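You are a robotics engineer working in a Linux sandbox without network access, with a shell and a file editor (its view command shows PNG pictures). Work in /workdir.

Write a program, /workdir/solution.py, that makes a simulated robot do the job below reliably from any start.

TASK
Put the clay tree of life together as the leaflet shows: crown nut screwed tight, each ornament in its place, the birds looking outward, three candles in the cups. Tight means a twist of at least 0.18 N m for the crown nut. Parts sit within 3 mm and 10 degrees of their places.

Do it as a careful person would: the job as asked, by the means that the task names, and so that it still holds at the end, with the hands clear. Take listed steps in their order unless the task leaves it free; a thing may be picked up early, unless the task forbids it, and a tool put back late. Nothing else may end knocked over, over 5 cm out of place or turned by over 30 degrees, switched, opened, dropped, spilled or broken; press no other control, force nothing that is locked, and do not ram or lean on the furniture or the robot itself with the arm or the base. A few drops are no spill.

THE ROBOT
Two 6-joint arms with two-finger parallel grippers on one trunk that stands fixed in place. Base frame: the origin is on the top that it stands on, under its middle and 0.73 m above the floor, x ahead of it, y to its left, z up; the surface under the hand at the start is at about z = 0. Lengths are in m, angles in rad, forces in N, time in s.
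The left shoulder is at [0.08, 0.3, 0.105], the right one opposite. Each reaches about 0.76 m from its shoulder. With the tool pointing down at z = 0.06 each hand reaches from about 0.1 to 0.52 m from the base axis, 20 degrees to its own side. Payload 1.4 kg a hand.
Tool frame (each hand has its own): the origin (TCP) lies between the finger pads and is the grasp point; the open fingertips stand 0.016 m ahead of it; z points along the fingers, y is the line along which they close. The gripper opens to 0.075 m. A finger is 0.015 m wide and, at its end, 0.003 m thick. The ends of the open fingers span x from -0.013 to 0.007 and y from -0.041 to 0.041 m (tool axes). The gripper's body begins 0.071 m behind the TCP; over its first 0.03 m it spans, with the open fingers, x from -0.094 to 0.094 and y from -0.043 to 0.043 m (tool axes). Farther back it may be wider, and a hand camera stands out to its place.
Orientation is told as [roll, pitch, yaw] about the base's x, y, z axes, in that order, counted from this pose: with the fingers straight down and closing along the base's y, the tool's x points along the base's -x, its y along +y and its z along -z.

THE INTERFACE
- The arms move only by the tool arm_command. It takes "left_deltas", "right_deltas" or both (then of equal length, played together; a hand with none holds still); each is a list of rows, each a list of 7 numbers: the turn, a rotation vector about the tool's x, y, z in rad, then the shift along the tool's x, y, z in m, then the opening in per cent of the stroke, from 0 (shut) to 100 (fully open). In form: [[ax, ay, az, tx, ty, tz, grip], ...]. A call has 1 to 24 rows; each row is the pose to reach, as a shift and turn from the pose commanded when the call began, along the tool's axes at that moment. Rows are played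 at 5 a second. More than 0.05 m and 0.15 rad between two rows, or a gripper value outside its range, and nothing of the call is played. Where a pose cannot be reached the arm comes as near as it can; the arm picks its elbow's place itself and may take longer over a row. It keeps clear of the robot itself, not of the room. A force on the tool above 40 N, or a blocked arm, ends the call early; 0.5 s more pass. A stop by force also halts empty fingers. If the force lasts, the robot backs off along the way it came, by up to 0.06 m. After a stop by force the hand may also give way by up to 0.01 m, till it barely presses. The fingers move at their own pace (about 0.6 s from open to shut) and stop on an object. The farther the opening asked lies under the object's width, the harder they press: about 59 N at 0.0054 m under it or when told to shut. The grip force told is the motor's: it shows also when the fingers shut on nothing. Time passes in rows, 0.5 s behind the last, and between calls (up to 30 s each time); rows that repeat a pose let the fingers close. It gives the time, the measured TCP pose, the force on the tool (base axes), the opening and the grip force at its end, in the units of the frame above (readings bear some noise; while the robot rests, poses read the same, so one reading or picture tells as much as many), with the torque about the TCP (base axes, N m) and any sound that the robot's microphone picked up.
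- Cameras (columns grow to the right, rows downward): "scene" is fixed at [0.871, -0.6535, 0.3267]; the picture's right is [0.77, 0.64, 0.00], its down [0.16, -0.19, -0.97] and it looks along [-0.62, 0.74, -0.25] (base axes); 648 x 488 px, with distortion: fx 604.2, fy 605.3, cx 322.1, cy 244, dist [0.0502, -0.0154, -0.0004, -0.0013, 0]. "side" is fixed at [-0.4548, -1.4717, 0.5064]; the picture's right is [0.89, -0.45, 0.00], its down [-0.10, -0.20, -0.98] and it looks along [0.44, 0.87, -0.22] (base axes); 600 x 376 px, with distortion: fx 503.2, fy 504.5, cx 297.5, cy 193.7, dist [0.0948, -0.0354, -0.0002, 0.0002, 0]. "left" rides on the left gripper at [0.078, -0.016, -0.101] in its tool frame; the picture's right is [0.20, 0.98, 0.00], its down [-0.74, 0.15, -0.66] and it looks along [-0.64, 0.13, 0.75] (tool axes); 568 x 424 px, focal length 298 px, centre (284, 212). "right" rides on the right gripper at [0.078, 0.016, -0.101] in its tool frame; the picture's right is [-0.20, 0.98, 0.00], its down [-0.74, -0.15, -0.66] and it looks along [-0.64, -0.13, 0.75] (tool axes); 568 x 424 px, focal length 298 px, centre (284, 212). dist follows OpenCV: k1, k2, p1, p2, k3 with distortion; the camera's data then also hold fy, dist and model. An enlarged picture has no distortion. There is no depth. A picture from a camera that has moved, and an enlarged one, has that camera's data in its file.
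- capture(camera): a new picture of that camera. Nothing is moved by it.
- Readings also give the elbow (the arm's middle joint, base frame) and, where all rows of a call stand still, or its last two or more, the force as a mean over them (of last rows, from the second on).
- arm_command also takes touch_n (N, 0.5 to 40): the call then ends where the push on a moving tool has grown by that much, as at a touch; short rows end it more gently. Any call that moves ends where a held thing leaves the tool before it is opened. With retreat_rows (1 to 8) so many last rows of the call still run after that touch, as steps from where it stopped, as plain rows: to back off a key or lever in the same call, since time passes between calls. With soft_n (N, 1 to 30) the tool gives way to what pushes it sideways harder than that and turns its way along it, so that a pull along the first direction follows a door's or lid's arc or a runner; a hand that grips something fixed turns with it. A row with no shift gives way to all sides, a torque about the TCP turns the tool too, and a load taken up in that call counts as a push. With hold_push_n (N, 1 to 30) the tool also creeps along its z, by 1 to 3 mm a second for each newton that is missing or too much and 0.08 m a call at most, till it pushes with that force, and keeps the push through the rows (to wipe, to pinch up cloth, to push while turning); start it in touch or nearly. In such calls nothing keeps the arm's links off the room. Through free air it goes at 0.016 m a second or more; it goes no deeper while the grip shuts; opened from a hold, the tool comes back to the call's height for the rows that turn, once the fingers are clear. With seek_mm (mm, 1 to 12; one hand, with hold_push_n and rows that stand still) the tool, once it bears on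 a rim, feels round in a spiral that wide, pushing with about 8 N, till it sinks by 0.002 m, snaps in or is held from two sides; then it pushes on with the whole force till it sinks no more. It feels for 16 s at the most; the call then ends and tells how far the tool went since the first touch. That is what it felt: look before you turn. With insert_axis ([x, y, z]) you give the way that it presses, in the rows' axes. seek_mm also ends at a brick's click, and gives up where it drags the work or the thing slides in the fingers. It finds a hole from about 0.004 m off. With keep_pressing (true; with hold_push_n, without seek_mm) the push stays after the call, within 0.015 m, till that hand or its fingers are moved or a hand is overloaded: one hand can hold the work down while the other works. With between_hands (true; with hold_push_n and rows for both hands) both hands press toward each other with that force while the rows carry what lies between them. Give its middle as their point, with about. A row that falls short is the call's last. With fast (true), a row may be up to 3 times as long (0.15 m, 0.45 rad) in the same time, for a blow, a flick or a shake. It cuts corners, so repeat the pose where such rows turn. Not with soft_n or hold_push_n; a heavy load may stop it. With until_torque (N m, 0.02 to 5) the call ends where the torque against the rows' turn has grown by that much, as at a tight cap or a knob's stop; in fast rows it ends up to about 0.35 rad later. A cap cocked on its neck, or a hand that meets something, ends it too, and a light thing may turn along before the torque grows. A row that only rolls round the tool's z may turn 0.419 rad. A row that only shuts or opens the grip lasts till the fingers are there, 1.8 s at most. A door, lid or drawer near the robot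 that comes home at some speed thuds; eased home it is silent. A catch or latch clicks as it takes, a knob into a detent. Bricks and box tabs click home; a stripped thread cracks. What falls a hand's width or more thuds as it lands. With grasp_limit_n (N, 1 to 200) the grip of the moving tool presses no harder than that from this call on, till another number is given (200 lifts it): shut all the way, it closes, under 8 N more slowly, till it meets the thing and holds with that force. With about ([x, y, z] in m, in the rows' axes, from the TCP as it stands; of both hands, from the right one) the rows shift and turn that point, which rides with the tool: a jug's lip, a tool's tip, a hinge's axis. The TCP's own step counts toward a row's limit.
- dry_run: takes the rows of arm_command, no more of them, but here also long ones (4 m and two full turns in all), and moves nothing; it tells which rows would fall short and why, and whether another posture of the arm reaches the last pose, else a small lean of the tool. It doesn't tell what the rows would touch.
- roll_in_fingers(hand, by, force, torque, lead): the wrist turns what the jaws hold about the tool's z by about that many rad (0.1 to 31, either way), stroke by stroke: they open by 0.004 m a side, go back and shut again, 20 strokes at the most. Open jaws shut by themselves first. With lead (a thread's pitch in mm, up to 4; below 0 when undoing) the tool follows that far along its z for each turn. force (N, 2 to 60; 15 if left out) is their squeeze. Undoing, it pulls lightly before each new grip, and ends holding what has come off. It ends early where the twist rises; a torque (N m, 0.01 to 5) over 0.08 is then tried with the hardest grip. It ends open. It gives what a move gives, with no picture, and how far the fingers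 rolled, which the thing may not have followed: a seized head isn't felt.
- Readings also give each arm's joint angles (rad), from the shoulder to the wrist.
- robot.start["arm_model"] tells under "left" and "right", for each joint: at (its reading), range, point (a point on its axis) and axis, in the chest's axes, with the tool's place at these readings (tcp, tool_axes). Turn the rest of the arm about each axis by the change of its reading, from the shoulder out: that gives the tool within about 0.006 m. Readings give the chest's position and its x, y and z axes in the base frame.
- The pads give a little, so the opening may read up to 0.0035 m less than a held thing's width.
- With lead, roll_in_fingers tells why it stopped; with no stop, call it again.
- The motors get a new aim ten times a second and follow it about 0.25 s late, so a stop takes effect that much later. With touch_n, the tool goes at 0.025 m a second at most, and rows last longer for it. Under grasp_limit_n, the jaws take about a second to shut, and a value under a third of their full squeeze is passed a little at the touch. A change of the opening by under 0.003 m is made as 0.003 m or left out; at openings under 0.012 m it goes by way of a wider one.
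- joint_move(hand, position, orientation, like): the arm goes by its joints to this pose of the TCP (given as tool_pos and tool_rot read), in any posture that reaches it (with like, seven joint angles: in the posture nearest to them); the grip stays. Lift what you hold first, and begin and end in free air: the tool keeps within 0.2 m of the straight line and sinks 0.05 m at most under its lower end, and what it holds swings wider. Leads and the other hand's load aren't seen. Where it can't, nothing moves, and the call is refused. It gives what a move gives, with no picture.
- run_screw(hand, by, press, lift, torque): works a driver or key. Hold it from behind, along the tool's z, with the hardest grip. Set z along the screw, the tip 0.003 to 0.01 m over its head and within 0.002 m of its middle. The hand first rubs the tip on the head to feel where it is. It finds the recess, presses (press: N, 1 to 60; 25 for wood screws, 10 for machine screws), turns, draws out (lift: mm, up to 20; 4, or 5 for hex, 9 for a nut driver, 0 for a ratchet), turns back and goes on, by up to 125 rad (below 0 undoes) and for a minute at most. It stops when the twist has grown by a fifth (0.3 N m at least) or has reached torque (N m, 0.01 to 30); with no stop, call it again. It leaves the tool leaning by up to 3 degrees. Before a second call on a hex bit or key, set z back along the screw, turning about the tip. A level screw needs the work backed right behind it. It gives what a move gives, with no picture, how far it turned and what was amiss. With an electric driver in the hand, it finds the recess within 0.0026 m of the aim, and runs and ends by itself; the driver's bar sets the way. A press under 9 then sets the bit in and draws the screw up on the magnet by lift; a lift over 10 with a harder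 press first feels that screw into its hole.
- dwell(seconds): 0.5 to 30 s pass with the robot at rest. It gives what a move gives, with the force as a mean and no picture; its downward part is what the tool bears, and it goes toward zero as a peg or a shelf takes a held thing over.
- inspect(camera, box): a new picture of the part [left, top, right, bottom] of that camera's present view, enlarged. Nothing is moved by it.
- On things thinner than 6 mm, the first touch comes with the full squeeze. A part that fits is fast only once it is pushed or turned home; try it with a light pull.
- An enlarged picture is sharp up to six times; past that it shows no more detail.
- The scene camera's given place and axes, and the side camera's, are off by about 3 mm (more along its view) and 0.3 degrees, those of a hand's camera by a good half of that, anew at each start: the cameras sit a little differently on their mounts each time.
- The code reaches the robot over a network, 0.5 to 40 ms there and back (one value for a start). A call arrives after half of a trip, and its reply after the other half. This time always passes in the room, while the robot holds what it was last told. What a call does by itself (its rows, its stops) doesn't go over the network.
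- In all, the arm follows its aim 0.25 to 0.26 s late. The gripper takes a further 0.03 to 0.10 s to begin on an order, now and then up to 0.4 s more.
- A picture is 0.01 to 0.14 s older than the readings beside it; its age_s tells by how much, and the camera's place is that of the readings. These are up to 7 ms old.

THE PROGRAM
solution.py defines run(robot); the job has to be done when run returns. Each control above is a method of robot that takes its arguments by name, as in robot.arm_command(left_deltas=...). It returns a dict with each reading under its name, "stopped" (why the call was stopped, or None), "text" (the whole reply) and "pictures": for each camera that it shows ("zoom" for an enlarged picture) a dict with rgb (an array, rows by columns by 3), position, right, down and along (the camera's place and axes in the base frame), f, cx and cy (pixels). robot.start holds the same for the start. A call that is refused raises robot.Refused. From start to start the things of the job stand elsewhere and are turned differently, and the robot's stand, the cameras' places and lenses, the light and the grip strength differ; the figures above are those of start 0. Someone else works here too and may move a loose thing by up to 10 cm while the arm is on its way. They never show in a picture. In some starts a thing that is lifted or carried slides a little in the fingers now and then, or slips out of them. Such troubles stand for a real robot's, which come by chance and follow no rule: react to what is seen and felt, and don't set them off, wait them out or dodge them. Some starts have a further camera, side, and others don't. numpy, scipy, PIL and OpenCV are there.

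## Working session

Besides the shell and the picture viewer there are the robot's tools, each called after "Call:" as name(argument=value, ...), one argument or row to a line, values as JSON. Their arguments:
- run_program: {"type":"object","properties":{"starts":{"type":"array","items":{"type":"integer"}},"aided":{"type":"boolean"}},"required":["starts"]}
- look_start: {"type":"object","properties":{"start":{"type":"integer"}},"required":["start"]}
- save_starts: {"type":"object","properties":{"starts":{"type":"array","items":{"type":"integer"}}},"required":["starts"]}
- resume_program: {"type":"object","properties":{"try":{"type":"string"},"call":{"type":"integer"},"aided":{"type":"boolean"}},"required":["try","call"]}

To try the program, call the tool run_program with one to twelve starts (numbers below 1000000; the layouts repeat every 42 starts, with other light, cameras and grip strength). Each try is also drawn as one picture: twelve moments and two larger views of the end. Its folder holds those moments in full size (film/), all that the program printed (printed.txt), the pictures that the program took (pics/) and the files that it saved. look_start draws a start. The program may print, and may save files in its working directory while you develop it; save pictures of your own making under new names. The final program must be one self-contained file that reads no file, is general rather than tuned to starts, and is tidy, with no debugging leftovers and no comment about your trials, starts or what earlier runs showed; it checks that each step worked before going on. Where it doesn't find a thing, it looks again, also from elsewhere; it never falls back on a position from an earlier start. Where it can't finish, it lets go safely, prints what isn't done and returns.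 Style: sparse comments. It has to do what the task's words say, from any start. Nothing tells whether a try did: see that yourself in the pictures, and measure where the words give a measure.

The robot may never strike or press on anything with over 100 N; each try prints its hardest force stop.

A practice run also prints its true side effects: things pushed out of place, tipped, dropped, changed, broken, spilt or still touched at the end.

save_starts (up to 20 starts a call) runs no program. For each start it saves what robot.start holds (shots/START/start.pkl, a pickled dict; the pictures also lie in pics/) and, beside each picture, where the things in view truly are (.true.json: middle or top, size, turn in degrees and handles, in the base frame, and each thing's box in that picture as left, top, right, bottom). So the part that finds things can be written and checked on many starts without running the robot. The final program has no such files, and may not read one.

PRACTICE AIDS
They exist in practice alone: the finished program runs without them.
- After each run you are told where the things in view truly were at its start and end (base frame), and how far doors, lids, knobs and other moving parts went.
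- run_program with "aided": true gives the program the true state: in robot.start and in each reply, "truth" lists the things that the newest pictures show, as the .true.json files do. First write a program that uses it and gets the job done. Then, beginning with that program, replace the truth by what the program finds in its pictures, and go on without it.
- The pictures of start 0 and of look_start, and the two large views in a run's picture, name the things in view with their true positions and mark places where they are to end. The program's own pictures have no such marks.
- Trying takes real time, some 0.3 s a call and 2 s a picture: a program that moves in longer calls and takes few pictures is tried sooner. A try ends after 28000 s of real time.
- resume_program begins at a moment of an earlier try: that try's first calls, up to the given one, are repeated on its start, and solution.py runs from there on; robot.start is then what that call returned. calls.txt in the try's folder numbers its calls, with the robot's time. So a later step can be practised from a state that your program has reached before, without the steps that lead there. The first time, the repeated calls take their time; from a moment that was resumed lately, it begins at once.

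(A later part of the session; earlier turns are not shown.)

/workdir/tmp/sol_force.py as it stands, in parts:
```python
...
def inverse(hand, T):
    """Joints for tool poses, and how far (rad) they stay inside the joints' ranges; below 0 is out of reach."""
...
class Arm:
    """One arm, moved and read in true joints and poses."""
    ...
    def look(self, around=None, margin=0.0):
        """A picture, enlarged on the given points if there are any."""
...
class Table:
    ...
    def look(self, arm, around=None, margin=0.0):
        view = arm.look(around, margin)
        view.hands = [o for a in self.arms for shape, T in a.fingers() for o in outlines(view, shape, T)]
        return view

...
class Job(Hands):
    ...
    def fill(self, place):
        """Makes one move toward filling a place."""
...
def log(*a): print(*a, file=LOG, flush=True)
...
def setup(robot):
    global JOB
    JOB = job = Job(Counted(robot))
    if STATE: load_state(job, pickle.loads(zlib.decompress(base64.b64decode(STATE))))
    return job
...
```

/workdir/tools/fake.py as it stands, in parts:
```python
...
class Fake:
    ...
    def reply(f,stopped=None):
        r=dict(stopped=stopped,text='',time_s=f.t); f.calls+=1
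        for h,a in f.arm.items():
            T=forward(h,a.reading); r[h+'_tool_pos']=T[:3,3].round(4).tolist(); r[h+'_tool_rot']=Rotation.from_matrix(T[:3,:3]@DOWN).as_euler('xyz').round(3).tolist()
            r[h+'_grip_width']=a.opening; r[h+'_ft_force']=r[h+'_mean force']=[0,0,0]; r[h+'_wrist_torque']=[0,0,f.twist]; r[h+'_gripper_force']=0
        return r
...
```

```bash
cd /workdir && grep -n "carry\|bear\|TROUBLE\|STOP\|REACH\|post" runs/037_start70/log.txt | cut -c1-200 | head -120; ls runs/046_start1162 | grep -v "^d[0-9]" | head -40
```

```text
135:  carry foot [412.6  68.1  74.5] tilt 0 left cost 0.78 w 5.6 in part 30 on table 30 -> foot [312.  12.  -0.] [call 147 t 205 real 272]
140:    bear 25.0 off [-11.2   6.   -4.2] tilt 2.2 F [-2.3, 0.5, -8.1] w 5.9
146:    bear 7.0 off [ 0.9 -0.2  0.5] tilt 0.3 F [1.2, -0.5, -7.2] w 5.9
147:   !! REACH 163 left hand out of reach, approached as far as the arm can: row 1 (row 1: the arm can't take that pose from this posture; short by 0.0 m and 0.052 rad)
166:  carry pomegranate [328.6 531.   22. ] tilt 0 left cost 1.8 w 28.0 in part 40 on table 40 -> front left pomegranate [280.9  60.5  21.6] [call 184 t 279 real 338]
171:    bear 25.0 off [ 1.   1.1 -0.8] tilt 0.1 F [-0.6, -0.3, -1.1] w 26.7
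176:    post 2 [ -27.4 -283.7   47.3] own [-122.6   22.5   48.3] [call 200 t 304 real 363]
182:    bear 18.8 off [  3.5  -7.8 -11.3] tilt 0.8 F [0.4, -1.9, -1.2] w 26.7
186:    bear 18.8 off [-3.1 -2.1 -6.3] tilt 1.4 F [1.2, -3.6, -0.8] w 26.7
191:    bear 18.8 off [-0.6  7.7 -4. ] tilt 2.1 F [0.8, -1.2, 0.2] w 26.7
195:    bear 18.8 off [-1.1  4.  -2.5] tilt 1.0 F [-0.3, 1.5, -0.5] w 26.7
199:    bear 17.3 off [-0.   0.2 -0.2] tilt 0.2 F [0.7, -1.1, -0.6] w 26.7
201:    bear 10.3 off [-0.8  1.4 -0.6] tilt 0.4 F [0.0, -0.8, -0.2] w 26.7
205:    bear -1.0 off [-0.4  1.2  1.2] tilt 0.5 F [-3.0, 1.7, 8.6] w 26.7
211:  carry pomegranate [155.1 320.6  22. ] tilt 0 left cost 3.18 w 28.0 in part 30 on table 30 -> front right pomegranate [259.4   0.   21.6] [call 224 t 318 real 390]
216:    bear 25.0 off [ 2.4  0.1 -1.1] tilt 0.5 F [0.4, 0.7, -1.1] w 26.7
220:    post 2 [  63.8 -273.    49.8] own [ 23.4  10.3 154.7] [call 240 t 352 real 426]
225:    bear 18.8 off [  6.1   2.6 -15.8] tilt 3.6 F [4.0, -0.4, -1.1] w 26.7
229:    bear 18.8 off [  1.5   0.3 -10. ] tilt 1.5 F [2.6, -0.9, -1.7] w 26.7
235:    bear 18.8 off [-3.8 -0.6 -3.9] tilt 1.2 F [1.3, -0.8, 0.3] w 26.7
241:    bear 18.8 off [-3.   1.2 -4.3] tilt 1.1 F [0.4, -1.4, 0.2] w 26.7
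246:    bear 17.3 off [ 0.1 -0.3  0. ] tilt 0.1 F [0.3, 0.1, 1.1] w 26.7
248:    bear 10.3 off [0.3 2.  1.6] tilt 0.5 F [-1.0, -0.8, 2.2] w 26.7
253:    bear -1.0 off [-0.7  3.5  0.9] tilt 1.1 F [-0.2, 2.0, -0.3] w 26.7
259:  carry cactus [180.9 132.9  27.1] tilt 0 left cost 1.13 w 24.5 in part 10 on table 10 -> back left cactus [344.1  38.2  21.6] [call 266 t 367 real 455]
264:    bear 25.0 off [0.6 0.3 0.6] tilt 0.1 F [0.1, 0.7, -1.2] w 23.9
268:    post 2 [  36.6 -306.9   77.9] own [-62.2 -73.6 144.6] [call 282 t 398 real 485]
273:    bear 18.8 off [1.5 1.6 1. ] tilt 0.5 F [-0.4, -0.3, 0.5] w 23.9
277:    bear 17.3 off [-0.   0.4 -0.4] tilt 0.2 F [0.9, -0.5, 0.0] w 23.9
279:    bear 10.3 off [-0.3 -0.2  0.9] tilt 0.2 F [0.7, 0.4, 0.3] w 23.9
283:    bear -1.0 off [-0.6  1.3  2.3] tilt 0.3 F [1.1, -0.7, 4.1] w 23.9
289:  carry cactus [398.5 532.3  27.1] tilt 0 left cost 1.69 w 24.5 in part 10 on table 10 -> back right cactus [318.6 -29.1  21.6] [call 296 t 407 real 503]
294:    bear 25.0 off [ 1.9 -1.7  0.1] tilt 0.3 F [-0.2, -0.2, -1.3] w 23.9
298:    post 2 [ -28.9 -280.4   54.1] own [-79.   33.7 123.8] [call 313 t 438 real 533]
303:    bear 18.8 off [ -0.4   0.2 -16.7] tilt 2.4 F [2.4, -2.7, 1.7] w 23.9
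307:    bear 18.8 off [ 0.4 -0.1 -7.3] tilt 0.6 F [1.2, -1.0, 0.2] w 23.9
311:    bear 17.3 off [-0.4  0.1 -0.5] tilt 0.2 F [0.2, -1.5, -0.6] w 23.9
313:    bear 10.3 off [-0.3  0.2  0.4] tilt 0.2 F [0.2, -0.7, 0.4] w 23.9
317:    bear -1.0 off [-0.  -0.   1.9] tilt 0.4 F [0.2, -0.2, 0.1] w 23.9
323:  carry long bough [468.6 358.8  31.4] tilt 0 left cost 3.38 w 7.0 in part 40 on table 40 -> long bough [293.   19.1  50.5] [call 331 t 451 real 562]
328:    bear 25.0 off [-0.5 -3.5 -4.3] tilt 1.0 F [0.3, 0.0, -2.1] w 6.5
332:    post 2 [-207.9 -108.9   45.7] own [ 52.2 164.6  74.3] [call 349 t 485 real 596]
337:    bear 102.0 off [ 4.6 -1.7 -1.4] tilt 1.0 F [1.0, -0.8, -0.3] w 6.5
341:    bear 102.0 off [ 1.1 -0.7 -0.6] tilt 0.4 F [0.5, -0.7, -1.8] w 6.5
346:    bear 100.5 off [ 0.3 -0.6 -0.2] tilt 0.1 F [0.0, 0.3, -3.1] w 6.5
348:    bear 93.5 off [ 0.  -0.4  0.1] tilt 0.1 F [0.9, -1.1, -0.9] w 6.5
353:    bear 81.5 off [-0.2  0.3  1.2] tilt 0.4 F [0.8, -0.3, -1.1] w 6.5
354:    bear -1.0 off [-1.7  1.2  2.1] tilt 0.7 F [0.0, -0.2, 0.0] w 6.5
360:  carry pink flower [211.5 180.5  17.7] tilt 0 right cost 0.83 w 29.500000000000004 in part 30 on table 30 -> pink flower [325.3 102.6  69. ] [call 368 t 499 real 627]
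365:    bear 25.0 off [-0.7 -0.  -2.7] tilt 0.4 F [1.3, 0.0, -0.9] w 29.5
369:    post 2 [-97.6 233.2  88. ] own [-80.3 -88.9  97.1] [call 383 t 522 real 648]
374:    bear 18.8 off [-0.8 -2.5 -2.8] tilt 0.6 F [1.7, 2.0, 1.6] w 29.5
378:    bear 17.3 off [-0.1 -0.4 -0.6] tilt 0.2 F [-1.0, -2.0, -1.1] w 29.5
380:    bear 10.3 off [ 0.4 -0.7  1.4] tilt 0.2 F [0.3, 1.6, -0.1] w 29.5
384:    bear -1.0 off [1.  0.3 0.8] tilt 0.2 F [-1.4, -0.1, 0.4] w 29.5
390:  carry orange flower [164.8 472.4  17.7] tilt 0 left cost 2.17 w 29.500000000000004 in part 20 on table 20 -> orange flower [260.3 -65.2  69. ] [call 400 t 534 real 670]
395:    bear 25.0 off [ 1.4 -1.3  0.4] tilt 0.2 F [-0.6, -0.3, -0.7] w 29.8
399:    post 2 [-265.9  -77.4  101. ] own [ 10.5 100.6  86.1] [call 418 t 569 real 708]
404:    bear 18.8 off [ 10.2  -6.6 -19.5] tilt 1.0 F [2.5, 1.0, 18.1] w 29.8
408:    bear 18.8 off [ 11.1  -5.6 -14.7] tilt 1.5 F [3.7, -1.0, 9.9] w 29.8
412:    bear 18.8 off [ -1.8   1.  -11.6] tilt 1.5 F [2.9, -3.0, 0.1] w 29.8
417:  !! TROUBLE Trouble the orange flower does not show in the fingers ['carry', 'insert', 'watch', 'fit_load'] [call 429 t 575 real 727]
418:    bear 25.0 off [-8.9  6.9 -3.1] tilt 2.7 F [-1.0, 2.2, -1.1] w 29.8
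426:    post 2 [-201.  -161.6  175. ] own [  1.7 114.7 117.4] [call 441 t 612 real 770]
431:    bear 18.8 off [ 0.3 -1.1 -0.3] tilt 0.2 F [1.7, -1.1, 0.4] w 29.8
435:    bear 18.8 off [-0.2 -0.8  1.9] tilt 0.2 F [-1.0, 1.9, -0.9] w 29.8
439:    bear 17.3 off [-0.6 -0.2 -0.9] tilt 0.1 F [0.6, -1.7, 1.3] w 29.8
441:    bear 10.3 off [-0.4 -0.6  0.2] tilt 0.2 F [0.7, -1.2, 0.7] w 29.8
445:    bear -1.0 off [-0.9  0.4 -0.1] tilt 0.3 F [1.2, -1.3, 1.7] w 29.8
451:  carry bead [197.2  41.   18. ] tilt 0 right cost 1.34 w 34.0 in part 30 on table 30 -> bead [294.2  19.7  76.3] [call 461 t 625 real 792]
456:    bear 25.0 off [-0.1 -2.2 -1.5] tilt 0.4 F [1.0, 0.1, -1.3] w 31.3
460:    post 2 [-94.9 272.6  47.1] own [-93.4 -79.6  89. ] [call 476 t 652 real 815]
466:    bear 76.2 off [-0.8 -0.7 -0.3] tilt 0.1 F [0.4, 1.1, 0.6] w 31.3
470:    bear 76.2 off [1.4 0.8 0.4] tilt 0.2 F [-2.2, -2.1, -2.6] w 31.3
474:    bear 74.7 off [-0.2  0.1  0.3] tilt 0.3 F [-1.0, -0.5, -2.6] w 31.3
476:    bear 67.7 off [-1.  -0.2 -1.5] tilt 0.3 F [0.0, 1.5, 0.1] w 31.3
480:    bear 55.7 off [-0.7 -0.2 -1.2] tilt 0.2 F [1.0, 1.4, -0.2] w 31.3
481:    bear -1.0 off [-0.4  0.1  1.4] tilt 0.2 F [0.0, -1.1, 3.6] w 31.3
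487:  carry short bough [167.5 -47.1  20.8] tilt 0 left cost 3.02 w 14.7 in part 40 on table 40 -> short bough [292.9  17.3 112.2] [call 497 t 667 real 840]
492:    bear 25.0 off [-0.6  0.7 -2.1] tilt 0.3 F [0.3, 0.6, -3.1] w 14.3
496:    post 2 [   2.  -284.    61.8] own [-147.4  -12.2   83.3] [call 512 t 693 real 866]
501:    bear 40.3 off [-0.6  0.6 -1.5] tilt 0.6 F [1.0, -1.4, -0.7] w 14.3
505:    bear 40.3 off [ 0.7 -1.3  1.9] tilt 0.7 F [0.2, 1.2, -1.5] w 14.3
509:    bear 38.8 off [ 0.6 -1.   1.6] tilt 0.4 F [-0.8, 1.0, -2.6] w 14.3
511:    bear 31.8 off [-0.9  0.3 -2.3] tilt 0.3 F [1.5, -1.6, 0.2] w 14.3
516:    bear 19.8 off [-1.1  0.5 -2.4] tilt 0.6 F [0.2, -1.6, 0.8] w 14.3
517:    bear -1.0 off [0.3 0.8 0.4] tilt 0.2 F [-1.1, -0.7, 4.9] w 14.3
523:  carry crown nut [ 214.2 -201.1   17. ] tilt 0 left cost 0.93 w 30.0 in part 30 on table 30 -> crown nut [291.6  19.3 144. ] [call 533 t 708 real 892]
528:    bear 25.0 off [-0.3 -0.2 -2.9] tilt 0.0 F [0.2, 0.8, -1.1] w 28.5
532:    post 2 [ -58.8 -241.4   35.4] own [-100.3   69.2   90.2] [call 550 t 734 real 916]
538:    bear 8.5 off [-0.5 -0.2  1.5] tilt 0.1 F [1.5, -1.1, 0.1] w 28.5
542:    bear 7.0 off [ 0.6 -0.2 -0. ] tilt 0.4 F [-1.8, 1.5, -1.4] w 28.5
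544:    bear 0.0 off [-0.2  0.8  0. ] tilt 0.2 F [1.2, -2.6, 3.0] w 28.5
549:    bear -1.0 off [-0.6 -1.   1.7] tilt 0.7 F [-0.1, 0.5, 3.9] w 28.5
560:    post 2 [  13.  -280.7   50.6] own [-121.1  -45.6   47.4] [call 573 t 763 real 956]
911:  carry teal bird [562.3 469.8   7.2] tilt 90 left cost 9.0 w 40.0 in part 114 on table 30 -> free spot [380.7 167.7   7.2] [call 813 t 1100 real 1830]
916:    bear 25.0 off [ 0.5 -1.8 -1.4] tilt 0.3 F [-1.2, -0.4, -0.4] w 39.1
922:    bear 7.0 off [-0.9  0.7  0.4] tilt 0.3 F [0.0, -0.3, 0.6] w 39.1
928:  carry teal bird [400.7 175.7   7.2] tilt 90 left cost 3.37 w 8.6 in part 76 on table 20 -> teal bird [359.6  72.8 138.7] [call 838 t 1143 real 1872]
933:    bear 25.0 off [-0.7  1.2 -1.4] tilt 0.1 F [-0.4, -1.1, -0.6] w 8.7
937:    post 2 [ -54.4 -210.4   34. ] own [-132.9   34.7   44.5] [call 851 t 1166 real 1894]
942:    bear 18.5 off [-0.2 -1.  -1.8] tilt 0.5 F [1.1, 0.3, 0.2] w 8.7
946:    bear 18.5 off [1.8 0.8 0.8] tilt 0.8 F [-0.6, -0.3, -1.3] w 8.7
950:    bear 17.0 off [-0.1 -0.4  0.2] tilt 0.3 F [0.5, -0.4, -0.7] w 8.7
952:    bear 10.0 off [-0.1 -0.1 -1.1] tilt 0.2 F [0.1, -0.9, 0.2] w 8.7
956:    bear -1.0 off [ 0.5 -1.1  2.1] tilt 0.3 F [-3.3, 2.5, 2.1] w 8.7
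982:  carry yellow bird [137.3 237.4   7.2] tilt 90 left cost 10.54 w 48.0 in part 104 on table 30 -> free spot [207.6 425.4   7.2] [call 898 t 1221 real 1987]
987:    bear 25.0 off [ 1.2 -1.5 -1.3] tilt 0.4 F [0.9, 0.1, -0.4] w 46.5
993:    bear 7.0 off [ 0.2  0.6 -0. ] tilt 0.1 F [0.4, 0.4, -0.8] w 46.5
1004:  carry yellow bird [188.2 409.1   7.2] tilt 90 left cost 4.0 w 8.6 in part 69 on table 30 -> yellow bird [256.4  59.8 138.7] [call 923 t 1259 real 2029]
1009:    bear 25.0 off [7.2 2.5 1.3] tilt 2.3 F [0.1, -0.1, -1.8] w 8.7
1013:    post 2 [-140.  -176.7   32.3] own [-44.8 126.4 132.5] [call 938 t 1288 real 2057]
1018:    bear 18.5 off [-0.9  0.4 -1.5] tilt 0.3 F [-0.5, 0.9, 0.6] w 8.7
1022:    bear 17.0 off [ 0.3  0.  -0. ] tilt 0.3 F [0.5, -1.7, -0.3] w 8.7
1024:    bear 10.0 off [-0.2  0.1 -0.2] tilt 0.3 F [-1.0, -0.8, 0.8] w 8.7
1028:    bear -1.0 off [ 0.3 -0.2  1.9] tilt 0.3 F [-4.7, 2.2, 2.9] w 8.7
1044:  carry candle [363.9 -88.9  34. ] tilt 0 right cost 1.03 w 18.000000000000004 in part 40 on table 40 -> top candle [311.8  62.7 156.2] [call 971 t 1330 real 2125]
1049:    bear 25.0 off [0.9 0.2 0.6] tilt 0.5 F [-0.1, 0.6, -1.1] w 17.0
1053:    post 2 [-143.3  203.4   75.3] own [-94.6 -85.8  96.2] [call 984 t 1352 real 2145]
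1058:    bear 19.5 off [-1.1 -1.4 -0.8] tilt 0.8 F [1.2, 1.9, 1.3] w 17.0
calls.txt
film
film.png
log.txt
pics
printed.txt
solution.py
state_0002_begin_foot.pkl
state_0106_fill_foot.pkl
state_0106_stand_foot_foot.pkl
state_0127_stand_foot_foot.pkl
state_0146_fill_front_left_pomegranate.pkl
state_0146_stand_foot_foot.pkl
state_0184_fill_front_right_pomegranate.pkl
state_0228_recover_front_right_pomegranate.pkl
state_0373_fill_front_right_pomegranate.pkl
state_0485_recover_front_right_pomegranate.pkl
state_0616_fill_front_right_pomegranate.pkl
state_0730_recover_front_right_pomegranate.pkl
state_0860_fill_front_right_pomegranate.pkl
state_0978_recover_front_right_pomegranate.pkl
state_1112_fill_front_right_pomegranate.pkl
state_1237_end.pkl
```

```bash
cd /workdir && cat tools/build.py; ls tmp/*.py | head -80; cat src/a_geom.py
```

```text
#!/usr/bin/env python
"""build.py [script.py [state.pkl]] -> solution.py (final form without arguments)"""
import sys,glob,base64,zlib
src=''.join(open(f).read() for f in sorted(glob.glob('/workdir/src/?_*.py')))
if len(sys.argv)>1:
    src+=open('/workdir/tools/harness.py').read()
    src+='\nSTATE = %r\n'%(base64.b64encode(zlib.compress(open(sys.argv[2],'rb').read())).decode() if len(sys.argv)>2 else None)
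    src+=open(sys.argv[1]).read()
compile(src,'solution.py','exec')
open('/workdir/solution.py','w').write(src); print(src.count('\n'),'lines')
tmp/a1.py
tmp/a2.py
tmp/a3.py
tmp/a4.py
tmp/a5.py
tmp/a6.py
tmp/c1.py
tmp/dbg_map.py
tmp/dbg_text.py
tmp/dbg_track.py
tmp/e1.py
tmp/e2.py
tmp/e3.py
tmp/e4.py
tmp/e5.py
tmp/edit1.py
tmp/empty.py
tmp/exp1.py
tmp/exp2.py
tmp/exp_nut.py
tmp/expbase.py
tmp/f1.py
tmp/f2.py
tmp/f3.py
tmp/f4.py
tmp/f5.py
tmp/final_042.py
tmp/g1.py
tmp/g2.py
tmp/g3.py
tmp/g4.py
tmp/g5.py
tmp/k1.py
tmp/l1.py
tmp/l2.py
tmp/l3.py
tmp/p2.py
tmp/s1.py
tmp/s1b.py
tmp/s2.py
tmp/s_force.py
tmp/s_shove.py
tmp/s_stand.py
tmp/shapes_tail.py
tmp/showpics.py
tmp/sol_a.py
tmp/sol_c.py
tmp/sol_d.py
tmp/sol_e.py
tmp/sol_f1.py
tmp/sol_f2.py
tmp/sol_force.py
tmp/sol_g1.py
tmp/sol_g2.py
tmp/sol_s40.py
tmp/sol_s41a.py
tmp/sol_s41b.py
tmp/sol_t39.py
tmp/t1.py
tmp/t10.py
tmp/t11.py
tmp/t12.py
tmp/t13.py
tmp/t14.py
tmp/t15.py
tmp/t16.py
tmp/t17.py
tmp/t18.py
tmp/t2.py
tmp/t20.py
tmp/t21.py
tmp/t22.py
tmp/t23.py
tmp/t24.py
tmp/t25.py
tmp/t26.py
tmp/t27.py
tmp/t3.py
tmp/t30.py
tmp/t4.py
import copy
import itertools
from collections import Counter, namedtuple
from contextlib import contextmanager, suppress

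import cv2
import numpy as np
from numpy.linalg import inv
from scipy.linalg import block_diag
from scipy.ndimage import distance_transform_edt
from scipy.optimize import least_squares
from scipy.sparse.csgraph import dijkstra
from scipy.spatial import ConvexHull
from scipy.spatial.distance import cdist
from scipy.spatial.transform import Rotation

MM = 1e-3
DEG = np.pi / 180
EX, EY, EZ = np.eye(3)
CORNERS = np.array(list(itertools.product((-1, 1), repeat=3)))
DOWN = np.diag([-1.0, 1.0, -1.0])
HANDS = ("left", "right")


# ---------------------------------------------------------------- geometry

def unit(v):
    v = np.asarray(v, float)
    return v / np.maximum(np.linalg.norm(v, axis=-1, keepdims=True), 1e-12)


def norm(v):
    return float(np.linalg.norm(v))


def wrap(a):
    return (a + np.pi) % (2 * np.pi) - np.pi


def turn(v):
    return cv2.Rodrigues(np.asarray(v, float))[0]


def turn_of(R):
    return Rotation.from_matrix(R).as_rotvec()


def spin(axis, a):
    """Rotation matrices about a coordinate axis; a may be an array."""
    a = np.asarray(a, float)
    R = np.zeros(a.shape + (3, 3))
    i, j = (axis + 1) % 3, (axis + 2) % 3
    R[..., axis, axis] = 1
    R[..., i, i] = R[..., j, j] = np.cos(a)
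    R[..., j, i] = np.sin(a)
    R[..., i, j] = -np.sin(a)
    return R


def pose(R=None, p=None):
    R = np.eye(3) if R is None else np.asarray(R)
    T = np.zeros(R.shape[:-2] + (4, 4))
    T[..., :3, :3] = R
    T[..., 3, 3] = 1
    if p is not None:
        T[..., :3, 3] = p
    return T


def apply(T, X):
    return np.asarray(X) @ np.swapaxes(T[..., :3, :3], -1, -2) + (T[..., None, :3, 3] if T.ndim > 2 else T[:3, 3])


def shifted(T, d):
    T = T.copy()
    T[..., :3, 3] += d
    return T


def nudged(T, x, about=None):
    """T turned by x[:3] about a point (its own origin if none), then shifted by x[3:]."""
    c = T[:3, 3] if about is None else about
    R = turn(x[:3])
    return pose(R, c - R @ c + x[3:]) @ T


def gap(A, B):
    """The nudge that takes A to B."""
    return np.r_[turn_of(B[:3, :3] @ A[:3, :3].T), B[:3, 3] - A[:3, 3]]


def swing(a, b):
    """The least rotation that takes direction a to direction b."""
    axis = np.cross(a, b)
    if norm(axis) < 1e-9:
        axis = np.cross(a, EX if abs(a[0]) < 0.9 else EY)
    return turn(unit(axis) * np.arccos(np.clip(unit(a) @ unit(b), -1, 1)))


def angle(a, b):
    return float(np.arccos(np.clip(unit(a) @ unit(b), -1, 1)))


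def heading(T):
    return np.arctan2(T[..., 1, 0], T[..., 0, 0])


def swivelled(T, a, about=None):
    """T turned about an upright axis."""
    return nudged(T, np.r_[0, 0, a, 0, 0, 0], about)


def levelled(T, middle):
    """The upright pose on the table that has T's heading and its middle over the same spot."""
    return pose(spin(2, heading(T)), apply(T, middle) * [1, 1, 0])


# ---------------------------------------------------------------- arm kinematics
# Joints are counted alike for both arms: yaw, shoulder, elbow, wrist pitch, wrist side tilt, roll.

SIDE = {"left": 1.0, "right": -1.0}
BASE = {"left": np.array([0.06, 0.3, 0.0]), "right": np.array([0.06, -0.3, 0.0])}
SHOULDER = np.array([0.02, 0.0, 0.105])
UPPER_ARM, FOREARM, WRIST_DROP = 0.264, np.array([0.245, 0.0, 0.06]), 0.074
WRIST_TO_TCP = np.array([0.044, 0.0, 0.1663])
JOINT_LOW = np.array([-2.58, -1.536, 0.035, -1.536, -1.536, -2.059])
JOINT_HIGH = np.array([2.58, 2.059, 3.054, 1.536, 1.536, 2.059])


def joints_to_reading(hand, q):
    s = SIDE[hand]
    return [float(v) for v in (-s * q[0], q[1], 0.0, q[2], q[3], s * q[4] + np.pi / 2, s * q[5])]


def chain(hand, q):
    """Tool pose, a point on each joint's axis, and the axes; q may hold many postures."""
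    q = np.asarray(q, float)
    yaw = spin(2, q[..., 0])
    shoulder = BASE[hand] + yaw @ SHOULDER
    elbow = shoulder + yaw @ spin(1, q[..., 1]) @ (UPPER_ARM * EZ)
    knuckle = elbow + yaw @ spin(1, q[..., 1] + q[..., 2] - np.pi / 2) @ FOREARM
    pitch = yaw @ spin(1, q[..., 1] + q[..., 2] + q[..., 3] - np.pi)
    wrist = knuckle - WRIST_DROP * pitch[..., 2]
    side = pitch @ spin(0, q[..., 4])
    R = side @ spin(2, q[..., 5]) @ DOWN
    points = np.stack([BASE[hand] + 0 * wrist, shoulder, elbow, knuckle, wrist, wrist], -2)
    axes = np.stack([yaw[..., 2], yaw[..., 1], yaw[..., 1], yaw[..., 1], pitch[..., 0], side[..., 2]], -2)
    return pose(R, wrist + R @ WRIST_TO_TCP), points, axes


def forward(hand, q):
    return chain(hand, q)[0]


def inverse(hand, T):
    """Joints for tool poses, and how far (rad) they stay inside the joints' ranges; below 0 is out of reach."""
    R = T[..., :3, :3]
    w = T[..., :3, 3] - R @ WRIST_TO_TCP - BASE[hand]
    yaw = np.arctan2(w[..., 1], w[..., 0])
    M = spin(2, -yaw) @ R @ DOWN
    side = np.arcsin(np.clip(-M[..., 1, 2], -1, 1))
    pitch = np.arctan2(M[..., 0, 2], M[..., 2, 2])
    roll = np.arctan2(M[..., 1, 0], M[..., 1, 1])
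    r = np.hypot(w[..., 0], w[..., 1]) + WRIST_DROP * np.sin(pitch) - SHOULDER[0]
    z = w[..., 2] + WRIST_DROP * np.cos(pitch) - SHOULDER[2]
    fore = norm(FOREARM)
    c = (r * r + z * z - UPPER_ARM ** 2 - fore ** 2) / (2 * UPPER_ARM * fore)
    bend = np.arccos(np.clip(c, -1, 1))
    shoulder = np.arctan2(r, z) - np.arctan2(fore * np.sin(bend), UPPER_ARM + fore * np.cos(bend))
    elbow = bend + np.arctan2(FOREARM[2], FOREARM[0])
    q = np.stack([yaw, shoulder, elbow, wrap(pitch + np.pi - shoulder - elbow), side, roll], -1)
    room = np.minimum(q - JOINT_LOW, JOINT_HIGH - q).min(-1)
    room = np.minimum(room, np.where(c < 1, bend - 0.35, -c))
    return q, np.minimum(room, 5 * (np.hypot(w[..., 0], w[..., 1]) - 0.07))
```

```bash
cd /workdir && cat > tmp/s_sag.py <<'EOF'

_follow = Arm.follow
def follow(self, postures, pace=1.0, rest=1, free=True, **o):
    b0 = self.bias.copy(); q0 = self.reading.copy()
    r = _follow(self, postures, pace, rest, free, **o)
    want = np.array(postures)[-1]
    aimq = inverse(self.hand, self.aim)[0]
    log('      ~', self.hand, JOB.robot.n, 't', round(JOB.robot.t, 1), 'q', np.round(self.reading, 2).tolist(), 'err', (want - self.q) * 1e3, 'aim-read', (aimq - self.reading) * 1e3, 'bias', b0 * 1e3, '->', self.bias * 1e3, 'F', self.reply[self.hand + '_ft_force'], 'J', self.reply[self.hand + '_joint angles'])
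    log('        ', [l for l in self.reply['text'].split('\n') if not any(w in l for w in ('_tool_', '_ft_', '_wrist', '_grip', '_joint', '_elbow', 'chest', 'time_s'))])
    return r
Arm.follow = follow
def run(robot):
    job = setup(robot)
    _post = job.post
    def post(*a, **k):
        r = _post(*a, **k)
        arm = a[0]; q0 = arm.reading.copy(); arm.look(); log('      after post', (arm.reading - q0) * 1e3)
        return r
    job.post = post
    try: job.fill(job.named['front right pomegranate'])
    except Trouble as t: print(t)
EOF
python tools/build.py tmp/s_sag.py runs/046_start1162/state_0184_fill_front_right_pomegranate.pkl
```

```text
2676 lines
```

Call:
resume_program(
  try="046_start1162",
  call=184,
)

```text
start 1162: the program ran to its end; ended at 357 s after 53 calls; force stops 0; side effects: none; picture: runs/047_start1162/film.png
truly, at the start (base frame, m): tree foot middle [0.406, 0.073, 0.075], turned -10.0 degrees; long bough middle [0.46, 0.365, 0.031], turned -91.0 degrees; trunk bead middle [0.191, 0.046, 0.018], turned -138.0 degrees; short bough middle [0.161, -0.043, 0.021], turned 161.0 degrees; clay cactus middle [0.388, 0.537, 0.026], turned 168.0 degrees; clay pomegranate middle [0.147, 0.323, 0.02], turned -133.0 degrees; clay flower middle [0.156, 0.477, 0.016], turned -24.0 degrees; clay bird middle [0.551, 0.477, 0.007], turned -68.0 degrees; clay bird middle [0.126, 0.241, 0.007], turned -1.0 degrees; clay flower middle [0.204, 0.185, 0.016], turned 101.0 degrees; clay cactus middle [0.174, 0.135, 0.026], turned -173.0 degrees; clay pomegranate middle [0.319, 0.533, 0.02], turned 56.0 degrees; purple candle middle [0.46, -0.099, 0.034], turned -156.0 degrees; purple candle middle [0.359, -0.084, 0.034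], turned 76.0 degrees; purple candle middle [0.448, -0.176, 0.034], turned -75.0 degrees; crown nut middle [0.21, -0.196, 0.017], turned -156.0 degrees
truly, at the end (base frame, m): tree foot middle [0.306, 0.019, 0.075], turned -106.0 degrees; long bough middle [0.46, 0.365, 0.031], turned -91.0 degrees; trunk bead middle [0.191, 0.046, 0.018], turned -138.0 degrees; short bough middle [0.161, -0.043, 0.021], turned 161.0 degrees; clay cactus middle [0.388, 0.537, 0.026], turned 168.0 degrees; clay pomegranate middle [0.256, -0.004, 0.041], turned 0.0 degrees; clay flower middle [0.156, 0.477, 0.016], turned -24.0 degrees; clay bird middle [0.551, 0.477, 0.007], turned -68.0 degrees; clay bird middle [0.126, 0.241, 0.007], turned -1.0 degrees; clay flower middle [0.204, 0.185, 0.016], turned 101.0 degrees; clay cactus middle [0.174, 0.135, 0.026], turned -173.0 degrees; clay pomegranate middle [0.277, 0.064, 0.041], turned -58.0 degrees; purple candle middle [0.46, -0.099, 0.034], turned -156.0 degrees; purple candle middle [0.359, -0.084, 0.034], turned 76.0 degrees; purple candle middle [0.448, -0.176, 0.034], turned -75.0 degrees; crown nut middle [0.21, -0.196, 0.017], turned -156.0 degrees
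```

```bash
cd /workdir && cut -c1-330 runs/047_start1162/log.txt
```

```text
FILL front right pomegranate [call 186 t 0 real 262]
  carry pomegranate [153.4 323.2  22.1] tilt 0 left cost 3.85 w 28.0 in part 30 on table 30 -> front right pomegranate [261.6  -6.6  21.6] [call 186 t 0 real 263]
      ~ right 187 t 302.9 q [-0.35, -0.3, 1.51, 1.23, 0.03, 0.01] err [-4.5 -4.8 -4.6 17.7  3.2  8.1] aim-read [-6.6  0.4 -5.3 18.1 11.4 14.8] bias [-1.4  2.1  1.7 -6.9  1.7  0.2] -> [-4.5 -1.2 -1.5  5.7  4.   5.9] F [-1.2, -0.4, -1.3] J [-0.351, -0.298, 0.0, 1.511, 1.234, 1.543, -0.01]
         ['left_mean force: [-0.1, -0.8, -0.7]', 'right_mean force: [-0.86, 0.4, -1.37]', "right joints allow a turn about the tool's z of: [2.269, -2.094]"]
      ~ left 189 t 309.5 q [0.73, 0.02, 2.2, 1.45, -0.15, 0.26] err [-29.6  67.  -10.9 -12.9  29.   -9. ] aim-read [  1.5  53.9   6.7 -26.6 -15.4 -20.5] bias [ 30.4 -15.6  19.9 -21.2 -51.1 -18. ] -> [  9.7  19.4  12.4 -29.8 -30.7 -24.3] F [-0.9, -1.1, -0.3] J [-0.733, 0.017, 0.0, 2.197, 1.447, 1.424, 0.262]
         ['left_mean force: [-0.48, -0.97, -0.07]', 'right_mean force: [-0.31, 0.25, -0.83]', "left joints allow a turn about the tool's z of: [1.745, -1.047]"]
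       locate pomegranate 1 0.94 deg [-0.  -0.4  0. ] mm [-0.2 -4.3 -0.3] d1 c190
      ~ left 191 t 310.8 q [0.7, 0.04, 2.21, 1.43, -0.14, 0.27] err [-1.6 32.8 -7.6 -5.2 12.  -6.9] aim-read [  7.3  55.    7.4 -41.8 -12.1 -37.7] bias [  9.7  19.4  12.4 -29.8 -30.7 -24.3] -> [  8.5  42.2   7.2 -33.3 -22.3 -29.1] F [0.9, -0.5, 2.0] J [-0.696, 0.037, 0.0, 2.208, 1.435, 1.431, 0.265]
         ["left joints allow a turn about the tool's z of: [1.92, -1.396]"]
      ~ left 192 t 311.9 q [0.69, 0.06, 2.2, 1.43, -0.13, 0.26] err [ 2.3  9.3 -0.9  1.7  2.2 -5.3] aim-read [ 10.1  54.4   3.8 -38.5 -13.5 -40.9] bias [  8.5  42.2   7.2 -33.3 -22.3 -29.1] -> [ 10.1  48.6   6.6 -32.  -20.7 -32.8] F [-0.3, -0.8, 0.3] J [-0.691, 0.059, 0.0, 2.203, 1.428, 1.442, 0.264]
         ["left joints allow a turn about the tool's z of: [2.094, -1.396]"]
      ~ left 193 t 313.3 q [0.68, 0.06, 2.31, 1.33, -0.13, 0.27] err [ -7.4   9.3 -10.9  -0.8  -2.1   2.1] aim-read [  2.   60.9  -1.9 -39.8 -29.3 -24.2] bias [ 10.1  48.6   6.6 -32.  -20.7 -32.8] -> [  4.9  55.1  -1.1 -32.6 -22.2 -31.3] F [0.5, 0.9, 0.4] J [-0.684, 0.061, 0.0, 2.311, 1.33, 1.438, 0.272]
         ["left joints allow a turn about the tool's z of: [0.349, -1.396]"]
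       locate pomegranate 2 0.92 deg [-0.3 -0.2 -0. ] mm [ 0.8 -0.1 -0. ] d2 c194
      ~ left 195 t 314.2 q [0.68, 0.08, 2.3, 1.32, -0.14, 0.27] err [-2.6 -5.7  0.1  5.3 -4.1 -1.8] aim-read [  1.7  52.4  -3.4 -34.3 -32.8 -25.7] bias [  4.9  55.1  -1.1 -32.6 -22.2 -31.3] -> [  3.1  51.1  -1.  -28.9 -25.1 -31.9] F [-1.3, -0.9, 0.4] J [-0.681, 0.079, 0.0, 2.297, 1.325, 1.435, 0.272]
         ["left joints allow a turn about the tool's z of: [0.349, -1.396]"]
      ~ left 196 t 315.2 q [0.68, 0.06, 2.3, 1.33, -0.14, 0.27] err [ 2.7  9.9 -0.4  2.8  0.2 -3.3] aim-read [  5.2  58.   -3.9 -19.  -31.4 -27. ] bias [  3.1  51.1  -1.  -28.9 -25.1 -31.9] -> [  5.   58.   -1.3 -26.9 -24.9 -33. ] F [0.5, 0.1, -0.8] J [-0.675, 0.063, 0.0, 2.297, 1.325, 1.429, 0.274]
         ["left joints allow a turn about the tool's z of: [0.349, -1.396]"]
      ~ left 197 t 317.0 q [0.66, 0.08, 2.37, 1.25, -0.15, 0.28] err [ -1.4   3.5  -1.5 -10.1   1.    5.9] aim-read [  2.9  64.5  -0.3 -44.1 -30.4 -20.6] bias [  5.   58.   -1.3 -26.9 -24.9 -33. ] -> [  4.   60.5  -2.3 -34.  -24.2 -28.9] F [0.9, 1.5, -0.7] J [-0.663, 0.077, 0.0, 2.374, 1.253, 1.422, 0.279]
         ["left joints allow a turn about the tool's z of: [0.349, -1.222]"]
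       locate pomegranate 2 0.9 deg [-0.2  0.3 -0. ] mm [-0.3  0.2 -0.5] d3 c198
      ~ left 199 t 318.0 q [0.67, 0.1, 2.37, 1.24, -0.15, 0.28] err [-2.3 -6.5 -0.3  1.4  0.3  3.1] aim-read [  1.1  56.9  -5.2 -39.7 -30.9 -19.3] bias [  4.   60.5  -2.3 -34.  -24.2 -28.9] -> [  2.5  55.9  -2.6 -33.1 -24.4 -26.7] F [0.2, 0.1, -0.9] J [-0.665, 0.094, 0.0, 2.372, 1.243, 1.422, 0.281]
         ["left joints allow a turn about the tool's z of: [0.349, -1.222]"]
    pinch 28.0 -> 26.9 22.8
      ~ left 201 t 321.0 q [0.66, 0.03, 2.31, 1.35, -0.15, 0.29] err [ 8.5  0.5  3.8  4.8  0.9 -7.2] aim-read [ 10.3  53.4  -1.2 -21.2 -29.9 -27.4] bias [  2.5  55.9  -2.6 -33.1 -24.4 -26.7] -> [  8.4  56.3   0.2 -29.6 -23.7 -31.7] F [0.4, 0.3, -0.7] J [-0.656, 0.03, 0.0, 2.314, 1.351, 1.421, 0.29]
         ["left joints allow a turn about the tool's z of: [0.349, -1.222]"]
    bear 25.0 off [ 2.4  0.4 -0.4] tilt 0.5 F [0.4, 0.3, -0.7] w 26.9
       fit_load pomegranate 1 0.87 deg [-0.2 -1.2  0. ] mm [-0.3  0.4  0.5] d4 c202
       fit_load pomegranate 1 0.83 deg [ 0.  -0.1  0. ] mm [-0.8  0.6 -0.2] d5 c202
    insert [call 202 t 321 real 286]
      ~ left 204 t 332.2 q [-1.33, 0.39, 1.76, 1.07, 0.53, -1.65] err [  1.1 -96.   34.4 -16.    8.    9.1] aim-read [  8.9 -36.1  36.9 -39.5  -9.1 -29.2] bias [  8.4  56.3   0.2 -29.6 -23.7 -31.7] -> [  9.2  21.3  24.1 -41.4 -18.1 -25.4] F [-0.1, -0.3, 0.7] J [1.326, 0.384, 0.0, 1.765, 1.07, 2.1, -1.653]
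         ['left_mean force: [0.23, -0.04, 1.53]', 'right_mean force: [-0.12, 0.1, -0.07]', "left joints allow a turn about the tool's z of: [0.349, -3.84]"]
      ~ right 205 t 337.4 q [0.13, 0.01, 2.07, 1.25, 0.9, 1.62] err [  9.    3.   -1.5 -21.4   3.4 -10.6] aim-read [ 5.2  4.7 -0.5 -7.3 13.9  1.8] bias [-4.5 -1.2 -1.5  5.7  4.   5.9] -> [ 1.8  0.9 -2.5 -8.3  6.3 -1.5] F [0.1, -0.7, 0.9] J [0.124, 0.01, 0.0, 2.065, 1.257, 0.675, -1.625]
         ['left_mean force: [0.86, -0.02, 0.77]', 'right_mean force: [0.28, -0.33, 0.78]', "right joints allow a turn about the tool's z of: [4.014, -0.349]"]
    post 2 [  16.7 -300.    61.4] own [ 12.5   6.8 153.4] [call 205 t 337 real 310]
      after post [ 0.4  0.3  0.7 -0.5 -0.3 -2.8]
       follow_host foot 2 0.66 deg [ 0.  -0.1 -0.3] mm [-0.4 -0.   0.4]  c208
       anchored foot 1 0.67 deg [ 0.1 -0.1 -0.3] mm [ 0.1 -0.6  0.2]  c208
       anchored foot 1 0.61 deg [-0.  -0.1  0.1] mm [-1.6  0.7 -0.1]  c208
       fit_load pomegranate 2 0.79 deg [0.5 1.3 0.1] mm [0.1 0.9 2.2] d6 c208
      ~ left 209 t 339.5 q [-1.33, 0.37, 1.85, 0.96, 0.55, -1.65] err [ -5.4 -65.6  16.3  -0.3   2.7  10. ] aim-read [  3.1 -47.   42.8 -49.2  -8.9  -9. ] bias [  9.2  21.3  24.1 -41.4 -18.1 -25.4] -> [  5.4 -13.7  35.4 -41.9 -16.2 -18.5] F [-1.7, -2.5, 0.9] J [1.328, 0.374, 0.0, 1.85, 0.955, 2.126, -1.653]
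         ["left joints allow a turn about the tool's z of: [0.349, -1.571]"]
    bear 18.8 off [  1.7   0.7 -17.8] tilt 3.1 F [-1.7, -2.5, 0.9] w 26.9
       anchored foot 1 0.92 deg [-0.1 -0.1 -0. ] mm [1.5 0.1 0.4]  c211
       anchored foot 1 0.53 deg [-0.4  0.5 -0.4] mm [-1.1  3.  -1.2]  c211
       fit_load pomegranate 2 0.76 deg [ 0.6 -0.5 -0. ] mm [-1.3 -0.5 -1.6] d8 c211
      ~ left 212 t 341.0 q [-1.32, 0.33, 1.87, 0.94, 0.53, -1.65] err [ -3.  -32.8  -1.1  11.3  11.4  -2.4] aim-read [  3.1 -49.4  36.8 -37.8 -11.3 -12.6] bias [  5.4 -13.7  35.4 -41.9 -16.2 -18.5] -> [  3.3 -36.6  34.6 -34.2  -8.2 -18.9] F [0.1, -1.0, -1.0] J [1.321, 0.328, 0.0, 1.873, 0.934, 2.105, -1.653]
         ["left joints allow a turn about the tool's z of: [0.349, -3.84]"]
    bear 18.8 off [ -0.6   0.5 -12.2] tilt 1.4 F [0.1, -1.0, -1.0] w 26.9
       anchored foot 1 0.93 deg [-0.1 -0.  -0. ] mm [ 1.5 -0.1  0.8]  c214
       anchored foot 1 0.53 deg [-0.5  0.4 -0.2] mm [-1.1  2.7 -1. ]  c214
       fit_load pomegranate 2 0.75 deg [-0.1  0.1  0. ] mm [0.4 0.2 0.3] d10 c214
      ~ left 215 t 342.3 q [-1.33, 0.31, 1.87, 0.95, 0.54, -1.65] err [-0.8 -9.4  3.  -6.3 12.6  4.7] aim-read [  1.8 -49.   35.1 -33.5  10.9  -7.8] bias [  3.3 -36.6  34.6 -34.2  -8.2 -18.9] -> [  2.8 -43.2  36.7 -38.6   0.7 -15.7] F [-0.1, -1.2, -0.3] J [1.325, 0.314, 0.0, 1.866, 0.951, 2.107, -1.653]
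         ["left joints allow a turn about the tool's z of: [0.349, -3.84]"]
      ~ left 216 t 343.4 q [-1.33, 0.31, 1.87, 0.95, 0.54, -1.65] err [-0.6 -5.1  0.5 -3.7  7.   4.1] aim-read [  1.4 -51.2  39.7 -49.3  14.2  -5.1] bias [  2.8 -43.2  36.7 -38.6   0.7 -15.7] -> [  2.3 -46.7  37.1 -41.1   5.6 -12.8] F [0.2, 0.1, -0.7] J [1.326, 0.309, 0.0, 1.868, 0.949, 2.11, -1.651]
         ["left joints allow a turn about the tool's z of: [0.349, -3.84]"]
      ~ left 217 t 344.3 q [-1.33, 0.31, 1.87, 0.95, 0.55, -1.65] err [-0.4 -1.1 -0.1 -1.8  2.6  0.5] aim-read [  1.2 -50.9  39.5 -49.8  14.6  -5.8] bias [  2.3 -46.7  37.1 -41.1   5.6 -12.8] -> [  2.1 -47.5  37.  -42.3   7.4 -12.5] F [0.5, -1.6, -0.4] J [1.326, 0.305, 0.0, 1.869, 0.948, 2.115, -1.649]
         ["left joints allow a turn about the tool's z of: [0.349, -3.84]"]
      ~ left 218 t 345.2 q [-1.33, 0.3, 1.87, 0.94, 0.55, -1.64] err [ 0.7  2.3 -1.1  0.4  0.  -4. ] aim-read [  2.  -48.2  38.6 -48.6  13.9  -9.9] bias [  2.1 -47.5  37.  -42.3   7.4 -12.5] -> [  2.5 -45.9  36.4 -41.8   7.4 -15.2] F [1.2, -0.5, -0.6] J [1.326, 0.302, 0.0, 1.869, 0.944, 2.119, -1.644]
         ["left joints allow a turn about the tool's z of: [0.349, -3.84]"]
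    bear 17.3 off [-0.3  0.1  0.5] tilt 0.2 F [1.2, -0.5, -0.6] w 26.9
    descend [call 218 t 345 real 325]
      ~ left 219 t 346.4 q [-1.33, 0.3, 1.89, 0.91, 0.55, -1.64] err [ 0.9 12.8 -9.7  6.9 -6.4 -0.2] aim-read [  4.2 -30.2  29.3 -41.6   7.4  -8.6] bias [  2.5 -45.9  36.4 -41.8   7.4 -15.2] -> [  2.5 -45.9  36.4 -41.8   7.4 -15.2] F [-1.0, -0.7, 1.9] J [1.328, 0.305, 0.0, 1.892, 0.915, 2.124, -1.644]
         ["left joints allow a turn about the tool's z of: [0.349, -3.84]"]
    bear 10.3 off [0.5 0.7 2.7] tilt 0.7 F [-1.0, -0.7, 1.9] w 26.9
       anchored foot 1 0.91 deg [-0.1 -0.   0. ] mm [ 0.7 -0.6  0.4]  c221
       anchored foot 1 0.51 deg [-0.3  0.4 -0.2] mm [-1.   2.4 -0.8]  c221
       fit_load pomegranate 2 0.76 deg [-0.2  0.4 -0. ] mm [0.9 0.2 0.4] d12 c221
      ~ left 222 t 347.6 q [-1.33, 0.29, 1.87, 0.95, 0.55, -1.65] err [ 1.2  2.9  2.9 -5.5 -1.4 -0.1] aim-read [  4.4 -46.1  36.8 -40.2  12.5  -8.4] bias [  2.5 -45.9  36.4 -41.8   7.4 -15.2] -> [  3.4 -43.9  38.4 -45.6   6.4 -15. ] F [0.1, -0.1, -1.1] J [1.328, 0.293, 0.0, 1.871, 0.946, 2.124, -1.644]
         ["left joints allow a turn about the tool's z of: [0.349, -3.84]"]
    bear 6.9 off [-0.2 -0.1  1.7] tilt 0.1 F [0.1, -0.1, -1.1] w 26.9
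      ~ left 223 t 348.6 q [-1.33, 0.3, 1.87, 0.95, 0.55, -1.65] err [ 1.6  7.5 -6.6  4.3 -0.   4.5] aim-read [  4.3 -33.5  29.4 -34.   12.9  -3.9] bias [  3.4 -43.9  38.4 -45.6   6.4 -15. ] -> [  4.5 -38.7  33.9 -42.4   6.4 -11.8] F [0.4, 2.0, -0.2] J [1.333, 0.302, 0.0, 1.868, 0.949, 2.126, -1.644]
         ["left joints allow a turn about the tool's z of: [0.349, -3.84]"]
    bear 18.8 off [-0.6  0.1  0.9] tilt 0.2 F [0.4, 2.0, -0.2] w 26.9
       anchored foot 1 0.91 deg [-0.1  0.  -0. ] mm [-0.1 -1.5  0.4]  c225
       anchored foot 1 0.52 deg [-0.3  0.3 -0.1] mm [-1.   2.4 -0.7]  c225
       fit_load pomegranate 2 0.79 deg [0.1 0.  0. ] mm [ 1.   0.5 -0.3] d14 c225
      ~ left 226 t 349.6 q [-1.34, 0.31, 1.87, 0.94, 0.56, -1.64] err [ 2.7 -4.3  0.6  1.5 -1.9 -4.9] aim-read [  6.5 -40.1  31.4 -47.7  11.2 -10.2] bias [  4.5 -38.7  33.9 -42.4   6.4 -11.8] -> [  6.4 -41.8  33.9 -41.2   5.2 -15.2] F [0.0, 1.5, 0.3] J [1.337, 0.314, 0.0, 1.866, 0.944, 2.126, -1.637]
         ["left joints allow a turn about the tool's z of: [0.349, -3.84]"]
      ~ left 227 t 350.6 q [-1.33, 0.31, 1.86, 0.94, 0.56, -1.64] err [-1.5 -3.4  3.4  3.8 -3.5 -1.5] aim-read [  5.6 -48.1  34.2 -45.8  10.1 -23.2] bias [  6.4 -41.8  33.9 -41.2   5.2 -15.2] -> [  5.3 -44.1  35.9 -39.5   4.1 -16.2] F [0.3, -1.3, -1.1] J [1.332, 0.312, 0.0, 1.866, 0.939, 2.128, -1.642]
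         ["left joints allow a turn about the tool's z of: [0.349, -3.84]"]
      ~ left 228 t 351.5 q [-1.33, 0.3, 1.88, 0.94, 0.56, -1.65] err [ 0.8  5.2 -7.4  2.  -1.9  2. ] aim-read [  5.4 -42.   31.  -30.4  -4.3 -20.7] bias [  5.3 -44.1  35.9 -39.5   4.1 -16.2] -> [  5.9 -40.6  30.7 -38.    2.8 -14.8] F [0.7, -1.4, -0.8] J [1.335, 0.305, 0.0, 1.876, 0.941, 2.128, -1.644]
         ["left joints allow a turn about the tool's z of: [0.349, -3.84]"]
      ~ left 229 t 352.4 q [-1.33, 0.31, 1.86, 0.95, 0.56, -1.64] err [-2.5 -3.2  9.2 -7.4 -1.9 -0. ] aim-read [  4.1 -40.7  37.5 -38.3  -5.7  -8.4] bias [  5.9 -40.6  30.7 -38.    2.8 -14.8] -> [  4.1 -42.8  37.2 -43.1   1.4 -14.9] F [-1.1, 1.6, 0.7] J [1.332, 0.312, 0.0, 1.861, 0.949, 2.126, -1.644]
         ["left joints allow a turn about the tool's z of: [0.349, -3.84]"]
    bear 17.3 off [ 1.3 -0.4  1.4] tilt 0.1 F [-1.1, 1.6, 0.7] w 26.9
    descend [call 229 t 352 real 336]
      ~ left 230 t 353.5 q [-1.34, 0.32, 1.88, 0.92, 0.56, -1.64] err [ 1.  -1.3 -0.6 -0.1 -1.8 -4.5] aim-read [  4.4 -41.1  39.1 -50.   -6.9 -12.9] bias [  4.1 -42.8  37.2 -43.1   1.4 -14.9] -> [  4.1 -42.8  37.2 -43.1   1.4 -14.9] F [0.1, 1.0, 1.3] J [1.335, 0.323, 0.0, 1.883, 0.92, 2.128, -1.635]
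         ["left joints allow a turn about the tool's z of: [0.349, -3.84]"]
    bear 10.3 off [-0.1  0.3 -0.4] tilt 0.1 F [0.1, 1.0, 1.3] w 26.9
       anchored foot 1 0.92 deg [-0.1 -0.  -0. ] mm [ 0.1 -0.8  0.1]  c232
       anchored foot 1 0.52 deg [-0.4  0.4 -0.2] mm [-1.   2.7 -0.9]  c232
       fit_load pomegranate 2 0.76 deg [0. 0. 0.] mm [-0.1 -0.8  0.1] d16 c232
      ~ left 233 t 355.0 q [-1.34, 0.33, 1.92, 0.87, 0.56, -1.63] err [ 0.8  5.8 -7.1  3.2 -6.8 -3.1] aim-read [  5.6 -34.1  32.7 -46.7 -12.  -10.4] bias [  4.1 -42.8  37.2 -43.1   1.4 -14.9] -> [  4.1 -42.8  37.2 -43.1   1.4 -14.9] F [-1.3, -0.8, 3.2] J [1.335, 0.333, 0.0, 1.913, 0.876, 2.129, -1.635]
         ["left joints allow a turn about the tool's z of: [0.349, -3.84]"]
    bear -1.0 off [0.4 1.3 1.1] tilt 0.4 F [-1.3, -0.8, 3.2] w 26.9
      ~ left 235 t 357.4 q [-1.4, 0.29, 1.81, 1.06, 0.56, -1.56] err [-1.9 -6.6  3.   0.9  1.1  2.4] aim-read [  1.5 -52.4  37.8 -35.1  -5.8  -5.9] bias [  4.1 -42.8  37.2 -43.1   1.4 -14.9] -> [  2.8 -47.4  39.4 -42.4   0.9 -13.1] F [-0.2, 0.4, -0.6] J [1.398, 0.295, 0.0, 1.806, 1.066, 2.131, -1.559]
         ["left joints allow a turn about the tool's z of: [0.349, -3.84]"]
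       follow_host foot 2 0.68 deg [-0.1 -0.1 -0.3] mm [-1.  -0.5  0.6]  c237
       anchored foot 1 0.69 deg [-0.2 -0.2 -0.3] mm [-0.6 -1.2  0.8]  c237
       anchored foot 1 0.62 deg [ 0.  -0.2 -0.1] mm [-1.3  0.2  0.3]  c237
       sits pomegranate 2 0.8 deg [0.4 0.6 0. ] mm [-0.   0.5  0.2] d18 c237
```

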